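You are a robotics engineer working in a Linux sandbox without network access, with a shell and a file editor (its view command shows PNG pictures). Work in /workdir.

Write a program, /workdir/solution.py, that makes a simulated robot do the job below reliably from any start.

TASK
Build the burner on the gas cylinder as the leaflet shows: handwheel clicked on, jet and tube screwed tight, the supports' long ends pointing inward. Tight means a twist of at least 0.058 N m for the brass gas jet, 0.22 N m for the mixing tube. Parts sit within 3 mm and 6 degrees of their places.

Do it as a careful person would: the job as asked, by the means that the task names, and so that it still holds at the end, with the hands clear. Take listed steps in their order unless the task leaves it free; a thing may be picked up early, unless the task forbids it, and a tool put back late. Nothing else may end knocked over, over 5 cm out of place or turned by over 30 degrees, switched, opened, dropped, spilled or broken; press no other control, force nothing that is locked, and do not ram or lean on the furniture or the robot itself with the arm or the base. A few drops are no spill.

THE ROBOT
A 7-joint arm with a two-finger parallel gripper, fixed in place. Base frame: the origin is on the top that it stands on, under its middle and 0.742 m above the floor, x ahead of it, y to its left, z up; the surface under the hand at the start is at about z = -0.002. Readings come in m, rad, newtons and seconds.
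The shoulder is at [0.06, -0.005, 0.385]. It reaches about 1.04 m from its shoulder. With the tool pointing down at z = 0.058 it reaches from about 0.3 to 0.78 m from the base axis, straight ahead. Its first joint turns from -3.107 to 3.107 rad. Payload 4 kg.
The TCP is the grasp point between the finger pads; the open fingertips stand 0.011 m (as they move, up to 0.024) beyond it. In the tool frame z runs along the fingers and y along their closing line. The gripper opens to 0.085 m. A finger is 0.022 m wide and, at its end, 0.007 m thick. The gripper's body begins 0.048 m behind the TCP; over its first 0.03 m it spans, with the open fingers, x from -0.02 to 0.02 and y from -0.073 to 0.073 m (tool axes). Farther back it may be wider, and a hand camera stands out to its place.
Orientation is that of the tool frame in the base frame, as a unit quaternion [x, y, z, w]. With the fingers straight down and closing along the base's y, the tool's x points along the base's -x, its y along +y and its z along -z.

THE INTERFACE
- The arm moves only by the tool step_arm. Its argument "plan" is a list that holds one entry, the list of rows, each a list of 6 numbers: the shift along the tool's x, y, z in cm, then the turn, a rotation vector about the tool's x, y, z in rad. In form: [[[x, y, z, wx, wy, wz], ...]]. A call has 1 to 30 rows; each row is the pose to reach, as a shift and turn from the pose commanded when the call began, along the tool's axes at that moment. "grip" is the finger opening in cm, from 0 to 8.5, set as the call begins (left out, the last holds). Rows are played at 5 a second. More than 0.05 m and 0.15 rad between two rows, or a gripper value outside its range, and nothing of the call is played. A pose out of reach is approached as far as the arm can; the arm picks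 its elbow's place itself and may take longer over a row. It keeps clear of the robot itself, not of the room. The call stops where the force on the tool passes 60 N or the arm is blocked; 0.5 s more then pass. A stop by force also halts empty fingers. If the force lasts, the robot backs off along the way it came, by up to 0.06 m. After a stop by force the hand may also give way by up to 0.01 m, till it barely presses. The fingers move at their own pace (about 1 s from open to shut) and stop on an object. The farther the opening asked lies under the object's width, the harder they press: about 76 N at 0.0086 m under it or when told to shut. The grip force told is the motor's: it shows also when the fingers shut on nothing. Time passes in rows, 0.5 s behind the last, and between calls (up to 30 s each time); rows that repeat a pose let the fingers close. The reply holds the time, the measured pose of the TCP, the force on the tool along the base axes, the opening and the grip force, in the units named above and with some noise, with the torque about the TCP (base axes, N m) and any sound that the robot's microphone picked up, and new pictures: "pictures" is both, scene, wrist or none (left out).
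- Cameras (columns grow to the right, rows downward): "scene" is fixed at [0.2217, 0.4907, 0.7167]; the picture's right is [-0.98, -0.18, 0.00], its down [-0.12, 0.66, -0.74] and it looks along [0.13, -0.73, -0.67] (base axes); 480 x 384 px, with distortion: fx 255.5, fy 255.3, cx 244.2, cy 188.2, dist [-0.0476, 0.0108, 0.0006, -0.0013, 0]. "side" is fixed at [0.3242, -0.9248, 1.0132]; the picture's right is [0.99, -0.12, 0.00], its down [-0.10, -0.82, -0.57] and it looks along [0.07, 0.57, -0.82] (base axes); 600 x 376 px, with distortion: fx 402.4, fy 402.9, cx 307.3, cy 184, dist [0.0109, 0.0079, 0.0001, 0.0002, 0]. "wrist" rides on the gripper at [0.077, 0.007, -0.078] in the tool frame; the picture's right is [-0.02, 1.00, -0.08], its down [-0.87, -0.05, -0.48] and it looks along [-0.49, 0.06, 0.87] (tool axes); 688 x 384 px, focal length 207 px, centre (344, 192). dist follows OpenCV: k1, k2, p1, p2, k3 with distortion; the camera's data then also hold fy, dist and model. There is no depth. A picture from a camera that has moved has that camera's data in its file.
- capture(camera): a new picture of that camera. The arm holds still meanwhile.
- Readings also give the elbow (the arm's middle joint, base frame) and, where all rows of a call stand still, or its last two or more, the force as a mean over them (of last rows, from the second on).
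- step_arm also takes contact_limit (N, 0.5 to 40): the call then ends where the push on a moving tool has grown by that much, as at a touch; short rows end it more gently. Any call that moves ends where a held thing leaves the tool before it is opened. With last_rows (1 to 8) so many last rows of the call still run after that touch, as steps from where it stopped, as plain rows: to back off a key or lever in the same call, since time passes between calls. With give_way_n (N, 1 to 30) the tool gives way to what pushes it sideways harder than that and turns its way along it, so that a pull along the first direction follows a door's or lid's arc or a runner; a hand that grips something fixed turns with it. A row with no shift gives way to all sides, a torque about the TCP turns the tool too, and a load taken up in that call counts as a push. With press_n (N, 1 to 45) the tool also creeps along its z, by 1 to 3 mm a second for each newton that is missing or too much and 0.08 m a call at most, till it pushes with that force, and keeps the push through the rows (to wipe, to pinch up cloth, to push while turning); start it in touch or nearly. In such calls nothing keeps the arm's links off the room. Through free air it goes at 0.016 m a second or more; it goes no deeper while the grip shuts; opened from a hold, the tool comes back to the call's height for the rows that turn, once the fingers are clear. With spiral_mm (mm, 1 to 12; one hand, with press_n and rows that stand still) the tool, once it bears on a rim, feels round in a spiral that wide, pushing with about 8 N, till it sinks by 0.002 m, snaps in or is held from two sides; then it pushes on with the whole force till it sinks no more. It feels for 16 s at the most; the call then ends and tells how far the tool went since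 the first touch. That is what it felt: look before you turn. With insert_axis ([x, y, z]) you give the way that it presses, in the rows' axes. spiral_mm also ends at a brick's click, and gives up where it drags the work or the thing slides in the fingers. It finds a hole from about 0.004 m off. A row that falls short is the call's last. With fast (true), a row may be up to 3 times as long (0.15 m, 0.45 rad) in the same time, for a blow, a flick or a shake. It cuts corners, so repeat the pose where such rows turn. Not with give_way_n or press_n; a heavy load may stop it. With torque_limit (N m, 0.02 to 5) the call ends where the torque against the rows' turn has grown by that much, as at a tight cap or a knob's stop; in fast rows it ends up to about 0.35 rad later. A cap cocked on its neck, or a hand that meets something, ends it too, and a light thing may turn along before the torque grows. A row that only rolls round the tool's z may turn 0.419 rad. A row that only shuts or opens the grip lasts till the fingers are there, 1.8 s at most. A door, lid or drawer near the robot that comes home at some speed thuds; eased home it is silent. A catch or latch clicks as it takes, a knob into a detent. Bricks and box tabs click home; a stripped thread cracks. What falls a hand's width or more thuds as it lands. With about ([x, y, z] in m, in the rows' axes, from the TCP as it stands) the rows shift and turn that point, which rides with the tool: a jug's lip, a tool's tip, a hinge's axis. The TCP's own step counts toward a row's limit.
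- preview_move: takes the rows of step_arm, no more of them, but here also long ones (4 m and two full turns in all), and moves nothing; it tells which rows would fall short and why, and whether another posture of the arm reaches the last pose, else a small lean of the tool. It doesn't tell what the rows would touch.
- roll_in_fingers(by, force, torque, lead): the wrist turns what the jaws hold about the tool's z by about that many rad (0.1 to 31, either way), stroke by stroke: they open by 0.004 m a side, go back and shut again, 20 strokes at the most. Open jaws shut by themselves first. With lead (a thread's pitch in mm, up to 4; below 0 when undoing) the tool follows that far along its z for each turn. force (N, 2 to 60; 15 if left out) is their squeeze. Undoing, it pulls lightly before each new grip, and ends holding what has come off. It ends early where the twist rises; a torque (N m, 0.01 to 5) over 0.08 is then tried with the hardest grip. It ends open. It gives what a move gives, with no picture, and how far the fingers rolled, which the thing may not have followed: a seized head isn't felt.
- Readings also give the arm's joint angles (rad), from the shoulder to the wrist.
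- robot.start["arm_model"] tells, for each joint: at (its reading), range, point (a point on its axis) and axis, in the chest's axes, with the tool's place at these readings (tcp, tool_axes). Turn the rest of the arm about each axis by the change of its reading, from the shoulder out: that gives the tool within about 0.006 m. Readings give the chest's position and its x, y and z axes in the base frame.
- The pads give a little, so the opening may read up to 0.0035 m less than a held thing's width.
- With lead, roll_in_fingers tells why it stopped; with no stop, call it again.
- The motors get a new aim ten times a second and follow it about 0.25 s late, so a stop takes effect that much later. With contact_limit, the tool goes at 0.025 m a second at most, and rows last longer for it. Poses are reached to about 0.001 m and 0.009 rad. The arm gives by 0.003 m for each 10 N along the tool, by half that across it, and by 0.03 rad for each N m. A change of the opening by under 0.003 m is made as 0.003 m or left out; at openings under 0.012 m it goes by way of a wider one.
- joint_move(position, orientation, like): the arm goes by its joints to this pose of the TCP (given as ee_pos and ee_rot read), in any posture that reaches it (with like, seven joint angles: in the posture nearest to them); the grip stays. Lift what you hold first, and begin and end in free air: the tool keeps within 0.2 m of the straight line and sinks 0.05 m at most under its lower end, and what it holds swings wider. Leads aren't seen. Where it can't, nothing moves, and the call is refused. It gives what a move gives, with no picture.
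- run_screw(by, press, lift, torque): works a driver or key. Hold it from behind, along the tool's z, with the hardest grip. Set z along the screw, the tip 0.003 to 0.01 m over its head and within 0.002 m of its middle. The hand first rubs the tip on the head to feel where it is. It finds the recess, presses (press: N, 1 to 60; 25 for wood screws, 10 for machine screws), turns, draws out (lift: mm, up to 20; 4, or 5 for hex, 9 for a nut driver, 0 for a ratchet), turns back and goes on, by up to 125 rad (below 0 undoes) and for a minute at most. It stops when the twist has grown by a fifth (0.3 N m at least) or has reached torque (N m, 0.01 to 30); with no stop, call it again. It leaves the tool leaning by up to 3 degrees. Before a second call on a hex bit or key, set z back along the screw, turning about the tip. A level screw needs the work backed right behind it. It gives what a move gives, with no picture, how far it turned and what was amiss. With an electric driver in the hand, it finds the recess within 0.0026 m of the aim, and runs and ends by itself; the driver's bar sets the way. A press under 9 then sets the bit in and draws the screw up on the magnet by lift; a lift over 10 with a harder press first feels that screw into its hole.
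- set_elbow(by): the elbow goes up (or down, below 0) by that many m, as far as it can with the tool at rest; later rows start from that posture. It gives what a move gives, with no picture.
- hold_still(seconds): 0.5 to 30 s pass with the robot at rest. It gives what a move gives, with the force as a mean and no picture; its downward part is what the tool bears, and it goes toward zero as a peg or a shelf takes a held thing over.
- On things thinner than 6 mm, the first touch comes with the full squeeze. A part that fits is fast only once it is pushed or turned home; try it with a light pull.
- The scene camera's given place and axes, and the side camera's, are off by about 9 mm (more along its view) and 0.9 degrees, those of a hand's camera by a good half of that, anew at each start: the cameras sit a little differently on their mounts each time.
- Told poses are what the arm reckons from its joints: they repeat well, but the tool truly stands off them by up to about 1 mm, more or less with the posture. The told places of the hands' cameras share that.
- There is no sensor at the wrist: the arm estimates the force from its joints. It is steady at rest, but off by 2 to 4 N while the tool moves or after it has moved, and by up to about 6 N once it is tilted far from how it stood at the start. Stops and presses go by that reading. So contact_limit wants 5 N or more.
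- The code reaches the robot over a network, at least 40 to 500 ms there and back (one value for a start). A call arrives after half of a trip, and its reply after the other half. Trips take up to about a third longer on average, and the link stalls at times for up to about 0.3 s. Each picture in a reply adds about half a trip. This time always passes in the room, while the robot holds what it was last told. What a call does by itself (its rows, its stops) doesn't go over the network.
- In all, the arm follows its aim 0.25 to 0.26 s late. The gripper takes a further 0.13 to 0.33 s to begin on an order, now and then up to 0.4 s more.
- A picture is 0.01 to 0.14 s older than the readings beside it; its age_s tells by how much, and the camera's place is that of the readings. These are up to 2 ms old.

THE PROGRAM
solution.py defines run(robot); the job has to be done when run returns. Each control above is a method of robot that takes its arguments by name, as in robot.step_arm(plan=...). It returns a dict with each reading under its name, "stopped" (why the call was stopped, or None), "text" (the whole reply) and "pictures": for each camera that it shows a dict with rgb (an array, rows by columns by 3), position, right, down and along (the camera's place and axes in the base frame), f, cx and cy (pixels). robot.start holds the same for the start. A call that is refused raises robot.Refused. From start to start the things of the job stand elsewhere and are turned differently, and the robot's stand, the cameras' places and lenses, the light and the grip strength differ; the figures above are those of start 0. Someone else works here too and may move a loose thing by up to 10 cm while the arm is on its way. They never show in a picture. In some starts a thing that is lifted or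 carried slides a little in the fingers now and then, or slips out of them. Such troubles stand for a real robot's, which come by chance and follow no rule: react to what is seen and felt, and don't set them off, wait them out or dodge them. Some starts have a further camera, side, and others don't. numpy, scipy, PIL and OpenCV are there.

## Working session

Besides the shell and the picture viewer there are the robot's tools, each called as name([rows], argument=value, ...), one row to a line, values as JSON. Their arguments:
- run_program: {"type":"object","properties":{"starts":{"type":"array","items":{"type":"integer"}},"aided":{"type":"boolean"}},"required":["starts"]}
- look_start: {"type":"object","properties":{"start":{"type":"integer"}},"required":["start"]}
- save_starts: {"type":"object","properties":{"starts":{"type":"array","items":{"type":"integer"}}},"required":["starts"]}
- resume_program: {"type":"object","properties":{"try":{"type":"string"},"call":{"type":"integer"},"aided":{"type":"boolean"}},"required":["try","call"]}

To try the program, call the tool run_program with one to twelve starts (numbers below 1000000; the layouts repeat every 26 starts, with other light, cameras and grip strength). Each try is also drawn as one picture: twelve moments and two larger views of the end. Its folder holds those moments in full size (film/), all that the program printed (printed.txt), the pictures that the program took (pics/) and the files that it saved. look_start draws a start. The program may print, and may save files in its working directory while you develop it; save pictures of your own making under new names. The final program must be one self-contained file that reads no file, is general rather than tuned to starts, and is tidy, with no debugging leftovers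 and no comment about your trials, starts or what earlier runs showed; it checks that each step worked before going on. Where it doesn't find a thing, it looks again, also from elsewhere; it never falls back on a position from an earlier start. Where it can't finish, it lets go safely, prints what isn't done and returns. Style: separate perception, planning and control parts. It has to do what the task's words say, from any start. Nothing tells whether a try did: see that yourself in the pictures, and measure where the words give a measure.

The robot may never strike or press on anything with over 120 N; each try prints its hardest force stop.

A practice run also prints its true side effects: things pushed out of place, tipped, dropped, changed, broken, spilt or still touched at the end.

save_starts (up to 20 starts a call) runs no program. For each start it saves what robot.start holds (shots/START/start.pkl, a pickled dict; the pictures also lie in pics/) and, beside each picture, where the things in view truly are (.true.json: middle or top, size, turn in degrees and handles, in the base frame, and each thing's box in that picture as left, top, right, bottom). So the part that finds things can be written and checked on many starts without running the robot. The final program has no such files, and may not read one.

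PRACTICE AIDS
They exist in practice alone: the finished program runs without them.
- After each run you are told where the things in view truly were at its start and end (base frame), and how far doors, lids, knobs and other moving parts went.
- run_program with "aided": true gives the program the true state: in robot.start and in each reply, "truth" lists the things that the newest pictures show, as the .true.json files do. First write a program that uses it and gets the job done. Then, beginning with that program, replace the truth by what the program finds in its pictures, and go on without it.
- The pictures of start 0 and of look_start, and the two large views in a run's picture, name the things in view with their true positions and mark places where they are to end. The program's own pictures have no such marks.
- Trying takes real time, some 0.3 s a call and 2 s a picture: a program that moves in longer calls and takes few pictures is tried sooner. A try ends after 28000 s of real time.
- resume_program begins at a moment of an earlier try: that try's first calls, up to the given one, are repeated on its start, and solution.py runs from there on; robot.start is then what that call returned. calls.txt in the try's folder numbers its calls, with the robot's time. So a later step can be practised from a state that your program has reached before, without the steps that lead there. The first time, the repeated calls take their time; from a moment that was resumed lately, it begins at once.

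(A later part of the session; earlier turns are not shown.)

```bash
cd /workdir && cat src/d_views.py src/e_scene.py
```

```text
# ======================================================================================
# Perception
# ======================================================================================

EDGE_CONTRAST = 12.0  # grey levels per pixel at which an edge counts half
EDGE_BINS = 12
WINDOWS = (3, 2, 1.5, 1.2)  # how many pixels off a fit looks for edges, round by round


def tool_pose(reading):
    return pose(reading["ee_pos"], Rotation.from_quat(reading["ee_rot"]).as_matrix())


def camera_pose(picture):
    axes = np.column_stack([picture["right"], picture["down"], picture["along"]])
    return pose(picture["position"], Rotation.from_matrix(axes).as_matrix())


def blur(image, sigma):
    return cv2.GaussianBlur(image.astype(np.float32), (0, 0), sigma)


def vivid(rgb):
    """The picture with its colours doubled, so that things stand out from grain and shadows."""
    colours = rgb.astype(np.float32)
    return 2 * colours - colours.mean(axis=2, keepdims=True)


def tones_of(rgb):
    """Per pixel, as logarithms: red over green, green over blue, and brightness."""
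    red, green, blue = np.log(rgb.astype(np.float32) + 8).transpose(2, 0, 1)
    return np.dstack([red - green, green - blue, (red + green + blue) / 3])


def edge_maps(image):
    """How much of an edge each pixel shows (0 to 255), for each direction of the edge's normal."""
    smooth = blur(image, 0.6)
    gx, gy = (cv2.Sobel(smooth, cv2.CV_32F, *order) / 8 for order in ((1, 0), (0, 1)))
    xx, xy, yy = (gx * gx).sum(axis=2), (gx * gy).sum(axis=2), (gy * gy).sum(axis=2)
    maps = []
    for angle in around(EDGE_BINS).astype(np.float32):
        across = np.maximum((xx - yy) * np.cos(angle) + 2 * xy * np.sin(angle), 0)
        maps.append(blur(255 * across ** 2 / (xx + yy + 1e-3) / (xx + yy + EDGE_CONTRAST ** 2), 0.6))
    return np.array(maps).astype(np.uint8)


def edge_bin(normals):
    return np.round(azimuth(normals.T) / np.pi * EDGE_BINS).astype(int) % EDGE_BINS


class Camera:
    """Where the wrist camera sits on the hand: as told, and as measured."""

    def __init__(self, reading, picture):
        self.told_mount = inverse(tool_pose(reading)) @ camera_pose(picture)
        self.mount = self.told_mount.copy()


class View:
    """One picture of the wrist camera."""

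    def __init__(self, picture, camera, gap):
        self.camera, self.gap = camera, gap
        self.tool = camera_pose(picture) @ inverse(camera.told_mount)
        self.focal = picture["f"]
        self.centre = np.array([picture["cx"], picture["cy"]]) - 0.5
        self.rgb = np.asarray(picture["rgb"])
        self.size = np.array(self.rgb.shape[1::-1])
        self.vivid = vivid(self.rgb)
        self.tones = tones_of(blur(self.rgb, 0.7))
        self.edge_maps = edge_maps(self.vivid)
        self.tint = None  # in a search: how much each pixel has of the colour that is looked for

    @property
    def pose(self):
        return self.tool @ self.camera.mount

    @property
    def eye(self):
        return self.pose[:3, 3]

    def open_sight(self):
        """The pixels that the hand doesn't cover."""
        return ~self.cover([apply(self.tool, hull) for hull in finger_hulls(self.gap)])

    def cover(self, hulls, margin=2):
        """The pixels covered by convex bodies, with a margin."""
        mask = np.zeros(self.size[::-1], np.uint8)
        for hull in hulls:
            depth = (hull - self.eye) @ self.pose[:3, 2:3] - 5 * MM
            ahead = depth[:, 0] > 0
            if ahead.any():
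                share = depth[ahead, None] / (depth[ahead, None] - depth[~ahead])
                cut = hull[ahead, None] * (1 - share) + hull[~ahead] * share
                pixels = self.project(np.vstack([hull[ahead], *cut]))
                cv2.fillConvexPoly(mask, cv2.convexHull(np.round(pixels).astype(np.int32)), 1)
        return cv2.dilate(mask, np.ones((2 * margin + 1,) * 2, np.uint8)) > 0

    def past(self, things):
        """The view with these things blanked out."""
        view = copy.copy(self)
        view.open_sight = self.open_sight & ~self.cover([hull for thing in things for hull in thing.hulls()])
        return view

    def coarser(self, factor):
        """The view with the edges that a picture so many times smaller would show."""
        view = copy.copy(self)
        if factor > 1.2:
            small = cv2.resize(self.vivid, (self.size / factor).astype(int), interpolation=cv2.INTER_AREA)
            view.edge_maps = np.array([cv2.resize(edges, self.size) for edges in edge_maps(small)])
        return view

    def pixel(self, point):
        """The width of a pixel at this point."""
        return norm(self.eye - point) / self.focal

    def project(self, points):
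        local = apply(inverse(self.pose), points)
        return local[..., :2] / np.maximum(local[..., 2:], 1e-4) * self.focal + self.centre

    def cells(self, pixels):
        """Row and column indices of the pixels, clamped to the picture."""
        index = np.round(np.clip(pixels, 0, self.size - 1)).astype(int)
        return index[..., 1], index[..., 0]

    def shows(self, pixels):
        return np.all((pixels > 3) & (pixels < self.size - 4), axis=-1) & self.open_sight[self.cells(pixels)]

    def outline(self, shape, frame, spacing=2.5):
        """Points on a shape's visible edges, about so many pixels apart, with their pixels and normals."""
        pixel = self.pixel(frame[:3, 3])
        points, directions = shape.edges(apply(np.linalg.inv(frame), self.eye), spacing * pixel)
        points = apply(frame, points)
        pixels = self.project(points)
        along = self.project(points + pixel * directions @ frame[:3, :3].T) - pixels
        broadside = norm(along) > 0.25
        return points[broadside], pixels[broadside], unit(along[broadside, ::-1] * (1, -1))

    def nearest_edges(self, pixels, normals, window):
        """How far along each normal the likeliest edge lies, in pixels, and how clear it is (0 to 1)."""
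        offsets = np.arange(-window - 1, window + 1.01, 0.25)
        across = pixels[:, None] + offsets[:, None] * normals[:, None]
        along = normals[:, None, ::-1] * (1, -1)
        profile = np.mean([cv2.remap(self.vivid, (across + k * along).astype(np.float32), None, cv2.INTER_CUBIC)
                           for k in (-1, 0, 1)], axis=0)
        slope = 4 * norm(ndimage.gaussian_filter1d(profile, 2, axis=1, order=1))
        before, here, after, offsets = slope[:, :-2], slope[:, 1:-1], slope[:, 2:], offsets[1:-1]
        peaks = (here >= before) & (here > after) & (np.abs(offsets) <= window)
        merit = peaks * here / (here + 2 * EDGE_CONTRAST) * np.exp(-(offsets / window) ** 2)
        best = np.arange(len(pixels)), merit.argmax(axis=1)
        before, here, after = before[best], here[best], after[best]
        fine = 0.125 * np.clip((before - after) / (before - 2 * here + after - 1e-6), -1, 1)
        return offsets[best[1]] + fine, peaks[best] * here ** 2 / (here ** 2 + EDGE_CONTRAST ** 2)


def slide(direction, spread):
    """A freedom of a fit: a shift of about that spread."""
    move = np.zeros((4, 4))
    move[:3, 3] = np.asarray(direction) * spread
    return move


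def swing(axis, about, spread):
    """A freedom of a fit: a turn of about that spread."""
    move = np.zeros((4, 4))
    move[:3, :3] = np.cross(np.eye(3), axis) * spread
    move[:3, 3] = -move[:3, :3] @ about
    return move


def swell(about, spread):
    """A freedom of a fit: a change of size by about that share."""
    move = np.zeros((4, 4))
    move[:3] = np.column_stack([np.eye(3), -about]) * spread
    return move


def scan(shape, frames, offsets, views, own=False):
    """Tries every frame at every offset; gives each frame's best match and its place, best first.

    own says that the shape belongs to the hand, which then doesn't count as covering it.
    """
    results = []
    for frame in frames:
        total, count, filled = np.zeros((3, len(offsets)))
        for view in views:
            points, _, normals = view.outline(shape, frame, spacing=3.5)
            pixels = view.project(points + offsets[:, None])
            shown = own | view.shows(pixels)
            total += np.sum(view.edge_maps[(edge_bin(normals), *view.cells(pixels))] * shown, axis=1) / 255
            count += 0.7 * shown.sum(axis=1) + 0.3 * len(points)
            if view.tint is not None:
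                pixels = view.project(apply(frame, shape.filling[::3]) + offsets[:, None])
                filled += view.tint[view.cells(pixels)].mean(axis=1) / len(views)
        match = total / np.maximum(count, 1) + 0.4 * filled
        results.append((match.max(), shifted(frame, offsets[match.argmax()])))
    return sorted(results, key=lambda result: -result[0])


def pixel_shifts(view, points, directions, moves):
    """For each move, by how many pixels it shifts the points along their directions in the picture."""
    pixels = view.project(points)
    return [np.sum((view.project(points + 1e-3 * apply(move, points)) - pixels) * directions, axis=1) / 1e-3
            for move in moves]


def moved(frame, moves, amounts):
    return expm(np.tensordot(amounts, moves, 1)) @ frame


def edge_equations(shape, frame, view, window, moves, own=False):
    """One row for each edge point: its shift in pixels under each move, its miss, and its weight."""
    points, pixels, normals = view.outline(shape, frame)
    shown = own | view.shows(pixels)
    if not shown.any():
        return np.zeros((0, len(moves) + 2))
    return np.column_stack([*pixel_shifts(view, points[shown], normals[shown], moves),
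                            *view.nearest_edges(pixels[shown], normals[shown], window)])


def robust_step(equations, window, so_far):
    """How much of each move meets the equations best, stray edges aside; all moves tend to zero."""
    rows = np.vstack(equations)
    shifts, misses, clarity = rows[:, :-2], rows[:, -2], rows[:, -1]
    step = np.zeros(len(so_far))
    for tolerance in window * np.array([2, 1, 0.6, 0.45, 0.45, 0.45]):
        weights = clarity / (1 + ((misses - shifts @ step) / tolerance) ** 2) ** 2
        step = np.linalg.solve(shifts.T @ (shifts * weights[:, None]) + np.eye(len(step)),
                               shifts.T @ (weights * misses) - so_far)
    return step


def fit(shape, frame, views, moves, windows=WINDOWS):
    """Moves the frame, within the given freedoms, until the shape's edges lie on those in the views."""
    so_far = np.zeros(len(moves))
    for window in windows:
        step = robust_step([edge_equations(shape, frame, view, window, moves) for view in views], window, so_far)
        so_far += step
        frame = moved(frame, moves, step)
    return frame


def agreement(shape, frame, views, own=False):
    """The share of the shape's visible edges that the views bear out."""
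    rows = np.vstack([edge_equations(shape, frame, view, 1.5, [], own) for view in views])
    return np.sum(rows[:, 1] * np.exp(-(rows[:, 0] / 0.8) ** 2)) / (len(rows) + 8)


def calibrate(camera, views, valve=None, windows=(3, 2, 2, 1.5, 1.2, 1.2)):
    """Corrects the camera's mount on the finger pads and, if given, on the valve, whose frame it returns."""
    eye = camera.mount[:3, 3]
    mount_moves = [slide(axis, 5 * MM) for axis in np.eye(3)] + [swing(axis, eye, 0.5 * DEG) for axis in np.eye(3)]
    valve_moves = [] if valve is None else valve_freedoms(valve)
    so_far = np.zeros(6 + len(valve_moves))
    for window in windows:
        equations = []
        for view in views:
            moves = [-view.tool @ move @ inverse(view.tool) for move in mount_moves]
            fixed = [0 * move for move in valve_moves]
            rows = edge_equations(pads(view.gap), view.tool, view, window, moves + fixed, own=True)
            rows[:, -1] /= len(views)
            equations.append(rows)
            if valve is not None:
                equations.append(edge_equations(VALVE, valve, view, window, moves + valve_moves))
        step = robust_step(equations, window, so_far)
        so_far += step
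        camera.mount = moved(camera.mount, mount_moves, step[:6])
        if valve is not None:
            valve = moved(valve, valve_moves, step[6:])
    return valve


def valve_freedoms(valve):
    origin = valve[:3, 3]
    return [slide(axis, 10 * MM) for axis in np.eye(3)] + [swing(EZ, origin, 5 * DEG), swell(origin, 0.03)]


def calibrate_on_pads(camera, views):
    """A first correction of the camera's mount, from where the pads appear."""
    offsets = lattice(*[(axis, 14 * MM, 1 * MM) for axis in camera.mount[:3, :2].T],
                      (camera.mount[:3, 2], 18 * MM, 2 * MM))
    found = []
    for view in views:
        match, frame = scan(pads(view.gap), [view.tool], offsets @ view.tool[:3, :3].T, [view], own=True)[0]
        found.append(apply(inverse(view.tool), frame[:3, 3]))
    camera.mount = shifted(camera.mount, -np.median(found, axis=0))
    calibrate(camera, views)


class Thing:
    """Something in the room, with the room to leave round it; a part on the burner has its seat."""

    def __init__(self, shape, frame, margin=0.0, part=None, seat=None):
        self.shape, self.frame, self.margin, self.part, self.seat = shape, frame, margin, part, seat

    @property
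    def middle(self):
        return apply(self.frame, self.shape.middle)

    def hulls(self):
        return [apply(self.frame, hull) for hull in self.shape.hulls]

    def distance(self, points):
        return self.shape.distance(apply(inverse(self.frame), points)) - self.margin

    def hides(self, points, eye):
        local = inverse(self.frame)
        return self.shape.hides(apply(local, points), apply(local, eye))


class Palette:
    """The colours of the wooden table and of the dull room in this light, and cues measured against them."""

    def __init__(self, views):
        tones = np.vstack([view.tones[view.open_sight][::7] for view in views])
        hues = tones[tones[:, 2] > np.percentile(tones[:, 2], 15), :2]
        warmth = hues @ (2, 1)
        self.room, self.table = (np.median(hues[np.abs(warmth - level) < 0.05], axis=0)
                                 for level in np.percentile(warmth, (15, 95)))
        for _ in range(5):
            wooden = self.woodiness(hues) > WOOD_SHARE
            self.room, self.table = np.median(hues[~wooden], axis=0), np.median(hues[wooden], axis=0)

    def woodiness(self, tones):
        """0 for the room's colour, 1 for the table's."""
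        way = (self.table - self.room) * (4, 1)
        return (tones[..., :2] - self.room) @ way / ((self.table - self.room) @ way)

    def likeness(self, colour, tones, ground):
        """How much the tones look like this colour against the ground, from 0 to 1."""
        redder, yellower, lighter = (tones - ground).transpose(2, 0, 1)
        dull = ramp(self.woodiness(tones), 0.75, 0.4)
        cues = {"red": ramp(redder, 0.15, 0.4),
                "brass": np.maximum(ramp(yellower - 0.8 * redder, 0.03, 0.25), 0.7 * ramp(lighter, 0.1, 0.5)),
                "steel": dull,
                "black": dull * ramp(lighter, 0.15, -0.15),
                "wood": ramp(norm(np.dstack([2 * redder, 2 * yellower, np.maximum(lighter, 0)])), 0.06, 0.2)}
        return cues[colour]


class Chart:
    """A square grid over the table, on which level planes are drawn as seen from straight above."""

    def __init__(self, middle, reach, cell):
        self.corner, self.cell, self.count = np.asarray(middle)[:2] - reach, cell, int(2 * reach / cell)

    def points(self, cells, height):
        """The points at (column, row) cells."""
        flat = self.corner + np.asarray(cells) * self.cell
        return np.concatenate([flat, np.full(flat.shape[:-1] + (1,), height)], axis=-1)

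    def cells(self, points):
        """Row and column indices of the points, clamped to the chart."""
        index = np.clip(np.round((points[..., :2] - self.corner) / self.cell), 0, self.count - 1).astype(int)
        return index[..., 1], index[..., 0]

    def grid(self, height):
        return self.points(np.dstack(np.meshgrid(*[np.arange(self.count)] * 2)), height)

    @staticmethod
    def draw(view, image, grid):
        """The image laid on a grid of points, and which of them the view shows."""
        pixels = view.project(grid)
        return cv2.remap(image.astype(np.float32), pixels.astype(np.float32), None, cv2.INTER_LINEAR), view.shows(pixels)

    def peaks(self, response, spacing, count, height):
        """The points with the strongest response, at least a spacing apart."""
        tops = (response > 0) & (response == ndimage.maximum_filter(response, int(2 * spacing / self.cell) + 1))
        order = np.argsort(-response[tops])[:count]
        return self.points(np.argwhere(tops)[order, ::-1], height), response[tops][order]


WOOD_SHARE = 0.6
ROOM = Chart((0, 0), 1.4, 10 * MM)


def wood_votes(views, palette, height):
    """For each cell of the room's chart: 1 where the views show wood behind it, -1 where they don't."""
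    total = count = 0
    for view in views:
        wood, shown = ROOM.draw(view, palette.woodiness(view.tones) > WOOD_SHARE, ROOM.grid(height))
        total, count = total + (2 * wood - 1) * shown, count + shown
    return total / np.maximum(count, 1)


def stencil(outline, rim):
    """A filter for the room's chart that wants no wood inside an outline, and wood in a rim round it."""
    reach = (np.ceil((np.abs(outline).max() + rim[1]) / ROOM.cell) + 0.6) * ROOM.cell
    distance = polygon_distance(Chart((0, 0), reach, ROOM.cell).grid(0.0)[..., :2] + 0.6 * ROOM.cell, outline)
    inside, beside = distance < 0, (distance > rim[0]) & (distance < rim[1])
    return beside / beside.sum() - 2 * inside / inside.sum()


def find_table(views, palette):
    """The corners of the table top under the robot, counter-clockwise."""
    votes, floor = wood_votes(views, palette, 0.0), ROOM.grid(0.0)[..., :2]
    tries = []
    for angle in around(120)[:60]:
        outline = TABLE_TOP @ rotation(angle * EZ)[:2, :2].T
        response = cv2.filter2D(votes, -1, -stencil(outline, (0, 0.1)), borderType=cv2.BORDER_CONSTANT)
        response *= polygon_distance(floor, outline) < 0
        tries.append((response.max(), outline + floor.reshape(-1, 2)[response.argmax()]))
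    near = polygon_distance(floor, max(tries, key=first)[1]) < 0.03
    top = ndimage.binary_opening(near & (votes > 0), iterations=3)
    return cv2.boxPoints(cv2.minAreaRect(floor[top].astype(np.float32))).astype(float)


def find_cylinder(views, palette, table):
    """The valve's frame, roughly, or None."""
    body, floor = 0.08 * np.column_stack([np.cos(around(16)), np.sin(around(16))]), ROOM.grid(0.0)
    response = cv2.filter2D(wood_votes(views, palette, 0.09), -1, stencil(body, (0.04, 0.08)))
    response *= (polygon_distance(floor[..., :2], table) < -0.08) & (norm(floor) > 0.2)
    offsets = lattice((EX, 57 * MM, 3 * MM), (EY, 57 * MM, 3 * MM), (EZ, 30 * MM, 7.5 * MM))
    rings = scan(RING, map(pose, ROOM.peaks(response, 0.05, 8, (FLANGE_HEIGHT - 8) * MM)[0]), offsets, views)
    for _, ring in rings[:2]:
        offsets = lattice((EX, 4 * MM, 2 * MM), (EY, 4 * MM, 2 * MM), (EZ, 6 * MM, 6 * MM))
        match, frame = scan(VALVE, [turned(ring, angle * EZ) for angle in around(120)], offsets, views)[0]
        if match > 0.21:
            return fit(VALVE, frame, views, valve_freedoms(frame))
    return None


def measure_valve(camera, views, valve):
    """The valve's frame from views all round it, which also correct the camera's mount; None if it isn't there."""
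    offsets = lattice((EX, 12 * MM, 2 * MM), (EY, 12 * MM, 2 * MM), (EZ, 27 * MM, 3 * MM))
    sizes = [sized(rigid(valve), scale) for scale in np.arange(0.93, 1.08, 0.02)]
    results = [(0.3, None, camera.mount)]
    for _, frame in scan(VALVE, sizes, offsets, views)[2::-1]:
        frame = calibrate(camera, views, frame)
        results.append((agreement(VALVE, frame, views), frame, camera.mount))
    _, valve, camera.mount = max(results, key=first)
    return valve


def wood_share(shape, frame, views, palette):
    """The share of the shape that would lie where the views show the bare table."""
    wooden = []
    for view in views:
        pixels = view.project(apply(frame, shape.filling))
        wooden.extend(palette.woodiness(view.tones[view.cells(pixels[view.shows(pixels)])]) > WOOD_SHARE)
    return np.mean(wooden) if wooden else 1.0


def find_leaflet(views, palette, table, things):
    """The frame of the leaflet's stand, or None."""
    votes, floor = wood_votes(views, palette, 0.0), ROOM.grid(0.0)
    votes[polygon_distance(floor[..., :2], table) > 0] *= 0.4
    for thing in things:
        votes[thing.distance(floor + 0.08 * EZ) < 0.02] = 0.5
    footprint = np.array(rectangle(-0.2, 0.2, -0.09, 0.09))
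    tries = []
    for angle in around(72)[:36]:
        turn = rotation(angle * EZ)
        response = cv2.filter2D(votes, -1, stencil(footprint @ turn[:2, :2].T, (0.015, 0.04)))
        tries += [(strength, pose(spot, turn)) for spot, strength in zip(*ROOM.peaks(response, 0.05, 2, 0.0))]

    def fitted(frame, windows):
        origin = frame[:3, 3]
        moves = [slide(EX, 0.03), slide(EY, 0.03), slide(EZ, 2 * MM), swing(EZ, origin, 8 * DEG), swell(origin, 0.01)]
        frame = fit(LEAFLET, frame, views, moves, windows)
        growth = 0.5 * min(size_of(frame) - 1, 0.06)  # counts for the sheet's edge against the border printed on it
        return agreement(LEAFLET, frame, views) - wood_share(LEAFLET, frame, views, palette) + growth, frame

    frames = [sized(turned(frame, angle * EZ), 1.06) for _, frame in sorted(tries, key=first)[-8:] for angle in around(2)]
    _, rough = max((fitted(frame, (16, 12, 8, 5, 3, 2)) for frame in frames), key=first)
    frames = [rough @ expm(swell(-0.09 * EY, scale - size_of(rough))) for scale in np.arange(0.88, 1.13, 0.03)]
    merit, frame = max((fitted(frame, (8, 5, 3, 2)) for frame in frames), key=first)
    return frame if merit > 0.0 else None
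```

```bash
cd /workdir && cat src/h_known.py src/i_find.py src/k_kin.py
```

```text
class Scene:
    """What is known of the room."""

    def __init__(self):
        self.things = [Thing(ROBOT_STAND, pose())]
        self.palette = self.table = self.bounds = self.valve = None
        self.level = 0.0  # the table's height
        self.clarity = 1.0  # how well a thing in plain sight agrees with the pictures of this camera
        self.floor = 0.3  # the hand stays above this height, which is lowered once the tall things are known
        self.headroom = 0.0  # and this much higher on its longer ways

    def set_table(self, table):
        """Walls may stand at the table's edges, so the arm stays over the table or its own base."""
        base = np.array([(0.02 * EX + 0.13 * heading(angle))[:2] for angle in around(12)])
        self.table = table
        self.bounds = cv2.convexHull(np.vstack([inset(table, 0.01), base]).astype(np.float32))[:, 0].astype(float)

    def all(self, part):
        return [thing for thing in self.things if thing.part is part]

    def loose(self, part=None):
        """The parts, of one kind or of all, that aren't on a seat."""
        return [thing for thing in self.things if thing.part and part in (None, thing.part) and not thing.seat]

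    def forget(self, things):
        self.things = [thing for thing in self.things if thing not in things]

    def put(self, part, frame, seat=None):
        """Notes a part in this frame, in place of what its seat held."""
        self.forget([thing for thing in self.things if seat and thing.seat is seat])
        self.things.append(Thing(part.shape, frame, part=part, seat=seat))
        return self.things[-1]

    def distance(self, points, ignored=None, sight=0.1):
        """How far the points are from the things and the walls; things beyond the sight may be passed over."""
        distances = -polygon_distance(points[:, :2], self.bounds)
        for thing in self.things:
            near = norm(points - thing.middle) < thing.shape.reach + sight
            if thing is not ignored and near.any():
                distances[near] = np.minimum(distances[near], thing.distance(points[near]))
        return distances

    def taken(self, points):
        """Which of the points lie in a thing or off the table."""
        inside = [thing.distance(points) + thing.margin < MM for thing in self.things]
        return np.any(inside, axis=0) | (polygon_distance(points[:, :2], self.bounds) > 0)

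    def relief(self, grid):
        """The height of the first surface below each point of a grid."""
        points = grid.reshape(-1, 3).copy()
        falling = np.arange(len(points))
        while len(falling):
            room = np.minimum(self.distance(points[falling]), points[falling, 2] - self.level)
            points[falling, 2] -= np.where(room > 0.5 * MM, np.clip(room, 1.5 * MM, 0.05), room)
            falling = falling[room > 0.5 * MM]
        return points[:, 2].reshape(grid.shape[:-1])

    def hides(self, points, eye):
        """For each point, whether a thing other than those at the point stands between it and the eye."""
        return np.any([thing.hides(points, eye) & (thing.distance(points) > 0) & (norm(thing.middle - points) > 0.02)
                       for thing in self.things], axis=0)


LIKELY = 0.38  # the merit from which a thing counts as seen
CERTAIN = 0.5
REACH = 1.15  # nothing is looked for beyond this distance from the robot


def resting_moves(frame, shape):
    """The freedoms of a thing that rests on a level face."""
    return [slide(EX, 5 * MM), slide(EY, 5 * MM), slide(EZ, 0.5 * MM), swing(EZ, apply(frame, shape.middle), 10 * DEG)]


def free_moves(frame, shape):
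    middle = apply(frame, shape.middle)
    return [slide(axis, 5 * MM) for axis in np.eye(3)] + [swing(axis, middle, 5 * DEG) for axis in np.eye(3)]


def loose_fit(shape, frame, views):
    """A fit from a frame that may be well off in every way."""
    return fit(shape, frame, views, [2 * move for move in free_moves(frame, shape)], (7, 5, 4, *WINDOWS))


def best_fit(shape, frames, views, freedoms):
    """The agreement and the frame of the best fit that starts from one of the frames."""
    fitted = [fit(shape, frame, views, freedoms(frame, shape)) for frame in frames]
    return max(((agreement(shape, frame, views), frame) for frame in fitted), key=first)


def tint_contrast(thing, view):
    """How much more of a tint the view has inside the thing's outline than round it."""
    inside = view.cover(thing.hulls(), 0)
    rim = view.cover(thing.hulls(), 2 + int(0.3 * np.sqrt(inside.sum() / np.pi))) & ~view.cover(thing.hulls(), 1)
    return view.tint[inside].sum() / (1 + inside.sum()) - view.tint[rim].sum() / (1 + np.sum(rim & view.open_sight))


def surroundings(rgb, radius):
    """The tones that the picture would have without things of up to this radius in pixels."""
    return tones_of(cv2.medianBlur(np.ascontiguousarray(rgb), 2 * int(min(1.2 * radius + 8, 120)) + 1))


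class Search:
    """Looks in a set of views for one more part of a kind, past the things that the scene already holds."""

    def __init__(self, scene, views, part, past_things=True):
        self.scene, self.part, self.shape = scene, part, part.shape
        others = [thing for thing in scene.things if thing.part not in (part, *TRAY_TOPS) or thing.seat]
        self.views = [view.past(others) for view in views] if past_things else views
        self.attuned = {}
        self.chart = Chart(scene.valve[:3, 3], 0.75, 2.5 * MM)
        self.grid = self.chart.grid(scene.level + 0.01)
        self.radius = self.shape.reach / self.chart.cell

    def plan(self):
        """The table as seen from straight above, and which cells were seen; the others get the table's colour."""
        total = weights = 0
        for view in self.views:
            rgb, shown = self.chart.draw(view, view.rgb, self.grid)
            drop, distance = view.eye[2] - self.scene.level, norm(self.grid - view.eye)
            weight = (shown & (distance < 2.2 * drop)) * (drop / distance ** 2) ** 3
            total, weights = total + rgb * weight[..., None], weights + weight
        rgb, seen = (total / np.maximum(weights, 1e-9)[..., None]).astype(np.uint8), weights > 0
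        wooden = seen & (self.scene.palette.woodiness(tones_of(rgb)) > WOOD_SHARE)
        rgb[~seen] = (blur(rgb * wooden[..., None], 25) / (blur(wooden, 25)[..., None] + 1e-6))[~seen]
        return rgb, seen

    def cue(self, rgb, seen):
        """For each cell, how much it looks like the part's colour on a wooden ground."""
        palette, ground = self.scene.palette, surroundings(rgb, self.radius)
        return seen * palette.likeness(self.part.colour, tones_of(rgb), ground) * ramp(palette.woodiness(ground), 0.5, 0.75)

    def patches(self, rgb, seen):
        """For each cell, how much it looks like the middle of a patch of the part's size and colour."""
        cue = self.cue(rgb, seen)
        inner, outer = (blur(cue, share * self.radius) / (blur(seen, share * self.radius) + 0.1) for share in (0.4, 1.1))
        return inner - outer

    def specks(self, rgb, seen):
        """The same for a tiny part, which shows edges in all directions, unlike the wood's grain."""
        edges = np.sort([blur(edges, 0.5 * self.radius) for edges in self.edges(rgb, seen)], axis=0)
        return self.patches(rgb, seen) + 2 * edges[:EDGE_BINS // 2].mean(axis=0) - 0.15

    @staticmethod
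    def edges(rgb, seen):
        return edge_maps(2 * vivid(rgb)) * ndimage.binary_erosion(seen) / np.float32(255)

    def stamp(self, maps, offsets):
        """For each cell, the mean of the maps, each read at its offset from the cell."""
        cells = np.round(offsets / self.chart.cell).astype(int)
        return sum(np.roll(values, (-row, -column), axis=(0, 1)) for values, (column, row, _) in zip(maps, cells)) / len(cells)

    def outlines(self, rgb, seen):
        """For each cell, how well the edges round it match the outline of the part lying flat."""
        edges, best = self.edges(rgb, seen), 0
        for frame in self.part.lying(EZ, np.zeros(3), size_of(self.scene.valve), 48):
            points, directions = self.shape.edges(apply(inverse(frame), 2 * EZ), 0.015)
            bins = edge_bin(np.cross(directions @ frame[:3, :3].T, EZ))
            best = np.maximum(best, self.stamp([edges[k] for k in bins], apply(frame, points)))
        return best - 0.15

    def strokes(self, rgb, seen):
        """For each cell, how well the part lying there would be filled with thin strokes of its colour."""
        thin = blur(ndimage.white_tophat(self.cue(rgb, seen), 11), 1.5)
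        best = 0
        for up in self.part.rests:
            for frame in self.part.lying(up, np.zeros(3), size_of(self.scene.valve), 36):
                best = np.maximum(best, self.stamp(itertools.repeat(thin), apply(frame, self.shape.filling[::6])))
        return best

    def lies(self, spot):
        """The frames in which the part may lie at a spot: a list for each of its faces and for each surface."""
        scale, spot = size_of(self.scene.valve), np.r_[spot[:2], self.scene.level]
        trays = [thing.part for thing in self.scene.things
                 if thing.part in TRAY_TOPS and thing.distance(spot[None])[0] < 0.01]
        return [self.part.lying(up, spot + height * scale * EZ, scale, 24 if self.part.round else 72)
                for up in self.part.rests for height in [0] + [TRAY_TOPS[tray] for tray in trays]]

    def guesses(self):
        """The lies that the part may be near, place by place, the likeliest first."""
        for block in self.scene.all(BLOCK) if self.part is SUPPORT else ():
            leans = [pose(BLOCK_TOP * MM * EZ, rotation(angle * EZ) @ rotation(-3 * DEG * EY)) for angle in around(2)]
            yield [[block.frame @ slot @ lean for lean in leans] for slot in SLOTS]
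        signs = {JET: self.specks, SUPPORT: self.strokes, BOARD: self.outlines, BLOCK: self.outlines}
        response = signs.get(self.part, self.patches)(*self.plan())
        response *= ramp(polygon_distance(self.grid[..., :2], self.scene.table), 0, -0.05) * (norm(self.grid) < REACH)
        spots, strengths = self.chart.peaks(response, self.shape.reach, 15 if self.part is JET else 6, self.scene.level)
        yield from map(self.lies, spots[strengths > 0.1])

    def attune(self, view, point, step):
        """The view made fit for a scan in such steps: with coarser edges, and tinted where it has the part's colour."""
        pixel = 1.25 ** round(np.log(view.pixel(point)) / np.log(1.25))
        if (view, pixel, step) not in self.attuned:
            attuned = self.attuned[view, pixel, step] = view.coarser(step / pixel / 1.3)
            ground = surroundings(view.rgb, 1.2 * self.shape.reach / pixel)
            attuned.tint = view.open_sight * self.scene.palette.likeness(self.part.colour, view.tones, ground)
        return self.attuned[view, pixel, step]

    def views_on(self, points, step):
        """The nearest views that show most of the points, made fit for a scan in such steps."""
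        showing = [view for view in self.views if view.shows(view.project(points)).mean() > 0.5]
        nearest = sorted(showing, key=lambda view: view.pixel(points[0]))[:3]
        return [self.attune(view, points[0], step) for view in nearest]

    def rate(self, frame, views):
        """How well the views bear out the part's edges and colour in this frame, and the thing that it then is."""
        sunk = max(self.scene.level - apply(frame, self.shape.corners)[:, 2].min(), 0)
        thing = Thing(self.shape, shifted(frame, sunk * EZ), part=self.part)
        if self.scene.taken(apply(thing.frame, self.shape.filling)).mean() > 0.4:
            return 0.0, None
        edges = agreement(self.shape, shifted(thing.frame, -min(sunk, MM) * EZ), views)
        colour = np.mean([tint_contrast(thing, view) for view in views])
        return 0.7 * edges + 0.3 * colour, thing

    def match(self, frames):
        """The rating of the part near one of these frames; it may lean a little."""
        points, step = apply(frames[0], self.shape.filling), min(0.07 * self.shape.reach, 2.5 * MM)
        views = self.views_on(points, step)
        if not views:
            return 0.0, None
        step, reach = max(step, 1.3 * views[0].pixel(points[0])), 7 * MM + 0.5 * self.shape.reach
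        scanned = scan(self.shape, frames, lattice((EX, reach, step), (EY, reach, step)), views)
        fitted = [fit(self.shape, frame, views, resting_moves(frame, self.shape)) for _, frame in scanned[:4]]
        merit, thing = max((self.rate(frame, views) for frame in fitted), key=first)
        leaning = thing and self.rate(loose_fit(self.shape, thing.frame, views), views)
        return leaning if leaning and leaning[0] > merit + 0.07 else (merit, thing)

    def match_tumbled(self, middle, reach):
        """The rating of the part in any attitude, at rest on whatever is within this reach of the middle."""
        shape, step = self.shape, min(0.13 * self.shape.reach, 6 * MM)
        chart = Chart(middle, reach + shape.reach, 2 * MM)
        relief = self.scene.relief(chart.grid(middle[2] + 0.03))
        spots = lattice((EX, reach, step), (EY, reach, step))
        spots = spots[norm(spots) < reach] + middle * (1, 1, 0)
        views, tries = self.views_on(spots + middle[2] * EZ, step), []
        for frame in self.part.tumbled(size_of(self.scene.valve)) if len(views) > 1 else ():
            body = apply(frame, np.vstack([shape.corners[::2], shape.filling[::2]]))
            rises = np.max(relief[chart.cells(spots[:, None] + body)] - body[:, 2], axis=1)
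            tries += scan(shape, [frame], spots + np.outer(rises, EZ), views)
        fitted = [loose_fit(shape, frame, views) for _, frame in sorted(tries, key=first)[-20:]]
        return max([(0.0, None)] + [self.rate(frame, views) for frame in fitted], key=first)

    def find(self, best=(0.0, None)):
        """The thing that is rated best, or None; a rating that is already at hand may be given."""
        guesses = self.guesses()
        while best[0] < CERTAIN and (lies := next(guesses, None)):
            best = max(best, *map(self.match, lies), key=first)
        return best[1] if best[0] > LIKELY else None

    def find_again(self, thing):
        """The same, for a part that was seen before; less proof is needed where it was then."""
        merit, found = max(self.match([thing.frame]), *map(self.match, self.lies(thing.middle)), key=first)
        if merit < 0.75 * self.scene.clarity:
            tumbled = self.match_tumbled(thing.middle, 0.01 + 0.3 * self.shape.reach)
            merit, found = tumbled if tumbled[0] > merit + 0.07 else (merit, found)
        return self.find((merit + 0.06, found))


def take_stock(scene, views):
    """Looks afresh for everything loose."""
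    scene.forget(scene.loose())
    for rank, part in enumerate(KIT):
        if len(scene.all(part)) <= KIT[:rank].count(part):
            scene.things += filter(None, [Search(scene, views, part).find()])


def look_again(scene, views, thing):
    """Brings a thing and the parts next to it up to date; gives the thing as it is now, or None."""
    near = [other for other in scene.loose() if norm(other.middle - thing.middle) < 0.15 and other.part not in TRAY_TOPS]
    current = None
    for other in sorted(near, key=lambda other: KIT.index(other.part)):
        scene.forget([other])
        found = Search(scene, views, other.part).find_again(other)
        scene.things += filter(None, [found or other is not thing and other])
        current = found if other is thing else current
    return current


def across(view, point):
    """Two directions across the line of sight to the point."""
    return axes_from(point - view.eye, view.pose[:3, 0]).T[:2]


def final_sighting(part, frame, view):
    """The part's frame as a view from just before the grasp corrects it, or None if it isn't there."""
    sideways = across(view, apply(frame, part.shape.middle))
    _, found = scan(part.shape, [frame], lattice(*[(way, 3 * MM, 0.75 * MM) for way in sideways]), [view])[0]
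    found = fit(part.shape, found, [view], [slide(way, 2 * MM) for way in sideways], windows=(2, 1.5, 1.2))
    return found if agreement(part.shape, found, [view]) > 0.2 else None


def frame_in_hand(part, frame, view):
    """Where a held part is in the tool frame, given where it should be: it may have slid or swung between the pads."""
    x, y, z = view.tool[:3, :3].T
    pinch, expected = apply(view.tool, (fingertip(view.gap) - 6 * MM) * EZ), view.tool @ frame
    upward = unit(EZ - y * y[2])

    def freedoms(slip):
        return lambda *_: [slide(x, 0.7 * MM), slide(y, 0.3 * MM), slide(z, 0.7 * MM), slide(upward, slip),
                           swing(x, pinch, 0.5 * DEG), swing(y, pinch, slip / 0.05), swing(z, pinch, 0.5 * DEG)]

    stayed = best_fit(part.shape, [expected], [view], freedoms(1 * MM))
    swung = [turned(expected, angle * DEG * y, pinch) for angle in range(-30, 31, 5)]
    scanned = scan(part.shape, swung, lattice((x, 2 * MM, MM), (upward, 12 * MM, MM)), [view])
    slipped = best_fit(part.shape, [frame for _, frame in scanned[:3]], [view], freedoms(4 * MM))
    return inverse(view.tool) @ (slipped if slipped[0] > stayed[0] + 0.22 else stayed)[1]


def shows_through(thing, valve, views):
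    """How well the views bear out those edges of the valve that the thing would cover."""
    matches = [0.0]
    for view in views:
        points, pixels, normals = view.outline(VALVE, valve, spacing=1.5)
        covered = thing.hides(points, view.eye) & view.shows(pixels)
        if covered.any():
            misses, clarity = view.nearest_edges(pixels[covered], normals[covered], 1.5)
            matches.extend(clarity * np.exp(-(misses / 0.8) ** 2))
    return np.mean(matches)


def frame_on_burner(part, home, views, scene):
    """The frame of a part that sits on its place or askew over it, or None."""
    x, y, z = rigid(home)[:3, :3].T
    match, frame = best_fit(part.shape, [shifted(home, rise * MM * z) for rise in (0, 3, 6)], views, free_moves)
    if match < 0.7 * scene.clarity:
        leans = [np.zeros(3)] + [tilt * DEG * (x * np.cos(angle) + y * np.sin(angle))
                                 for tilt in (10, 20) for angle in around(8)]
        scanned = scan(part.shape, [shifted(turned(home, lean), part.stroke / 2 * z) for lean in leans],
                       lattice((x, 6 * MM, 2 * MM), (y, 6 * MM, 2 * MM), (z, part.stroke / 2 + 4 * MM, 2 * MM)), views)
        askew = best_fit(part.shape, [frame for _, frame in scanned[:4]], views, free_moves)
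        if askew[0] > match + 0.1:
            match, frame = askew
    too_warm = part.colour == "black" and wood_share(part.shape, frame, views, scene.palette) > 0.45
    too_deep = difference(home, frame)[0] @ z < -4 * MM
    bare_stud = part is JET and shows_through(Thing(part.shape, frame), scene.valve, views) > 0.8 * scene.clarity
    return None if match < 0.56 * scene.clarity or too_warm or too_deep or bare_stud else frame


# ======================================================================================
# Planning
# ======================================================================================

class Kinematics:
    """The arm's chain, built from the model that the robot reports."""

    def __init__(self, start):
        model = start["arm_model"]
        chest = np.array(start["chest position"])
        self.rest = np.array(model["at"])
        self.low, self.high = np.array(model["range"]).T
        self.points = np.array(model["point"]) + chest
        self.axes = unit(model["axis"])
        tool_axes = Rotation.from_matrix(np.array(model["tool_axes"]).T).as_matrix()
        self.tool = pose(np.array(model["tcp"]) + chest, tool_axes)
        self.shoulder = self.points[1]
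        self.upper_arm = norm(self.points[3] - self.points[1])
        self.forearm = norm(self.points[5] - self.points[3])
        self.hand = norm(self.tool[:3, 3] - self.points[5])

    def chain(self, joints):
        """The tool's pose, and a point on each joint's axis with its direction."""
        turn, shift = np.eye(3), np.zeros(3)
        points, axes = np.empty((7, 3)), np.empty((7, 3))
        for k in range(7):
            points[k], axes[k] = turn @ self.points[k] + shift, turn @ self.axes[k]
            turn = turn @ rotation(self.axes[k] * (joints[k] - self.rest[k]))
            shift = points[k] - turn @ self.points[k]
        return pose(shift, turn) @ self.tool, points, axes

    def follow(self, target, seed):
        """The joint angles near the seed that reach the target with the upper arm's roll kept, or None."""
        joints = np.array(seed, float)
        for _ in range(25 if self.elbow_angle(target) else 0):
            tool, points, axes = self.chain(joints)
            shift, turn = difference(tool, target)
            error = np.r_[shift, 0.3 * turn]
            if norm(error) < 0.3 * MM:
                return joints if self.margin(joints) > 0.03 else None
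            jacobian = np.vstack([np.cross(axes, tool[:3, 3] - points).T, 0.3 * axes.T]) * (1, 1, 0, 1, 1, 1, 1)
            step = jacobian.T @ np.linalg.solve(jacobian @ jacobian.T + 1e-5 * np.eye(6), error)
            joints += step * min(1.0, 0.5 / np.abs(step).max())
        return None

    def margin(self, joints):
        """How far the joints are from the nearest end of their ranges."""
        return min((joints - self.low).min(), (self.high - joints).min())

    def elbow_angle(self, target):
        """The bend of the elbow that the target asks for, or None beyond its range."""
        reach = norm(target[:3, 3] - self.hand * target[:3, 2] - self.shoulder)
        cosine = (reach ** 2 - self.upper_arm ** 2 - self.forearm ** 2) / (2 * self.upper_arm * self.forearm)
        return np.arccos(cosine) if np.cos(self.high[3] - 0.04) < cosine < np.cos(0.35) else None

    def postures(self, target, roll=0.0):
        """The elbow-up postures that reach the target, one for each way the wrist can bend.

        A roll of the upper arm below 0 leans the elbow to the right, which it must near the pole on the robot's left.
        """
        elbow = self.elbow_angle(target)
        if elbow is None:
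            return []
        wrist = target[:3, 3] - self.hand * target[:3, 2] - self.shoulder
        lean = np.arctan2(norm(wrist[:2]), wrist[2]) - np.arctan2(
            self.forearm * np.sin(elbow), self.upper_arm + self.forearm * np.cos(elbow))
        found = []
        for side in (1, -1):
            joints = np.array([azimuth(wrist), lean, 0, elbow, 0, 0, 0])
            tool, _, axes = self.chain(joints)
            hinge = side * unit(np.cross(tool[:3, 2], target[:3, 2]))
            joints[4] = np.arctan2(np.cross(axes[5], hinge) @ axes[4], axes[5] @ hinge)
            joints[5] = side * angle_between(tool[:3, 2], target[:3, 2])
            tool, _, axes = self.chain(joints)
            joints[6] = difference(tool, target)[1] @ axes[6]
            joints[2] = min(roll, -0.7 * ramp(azimuth(wrist), 0.8, 1.3))
            found.append(self.follow(target, joints))
        return sorted((joints for joints in found if joints is not None), key=lambda joints: abs(joints[4]))
```

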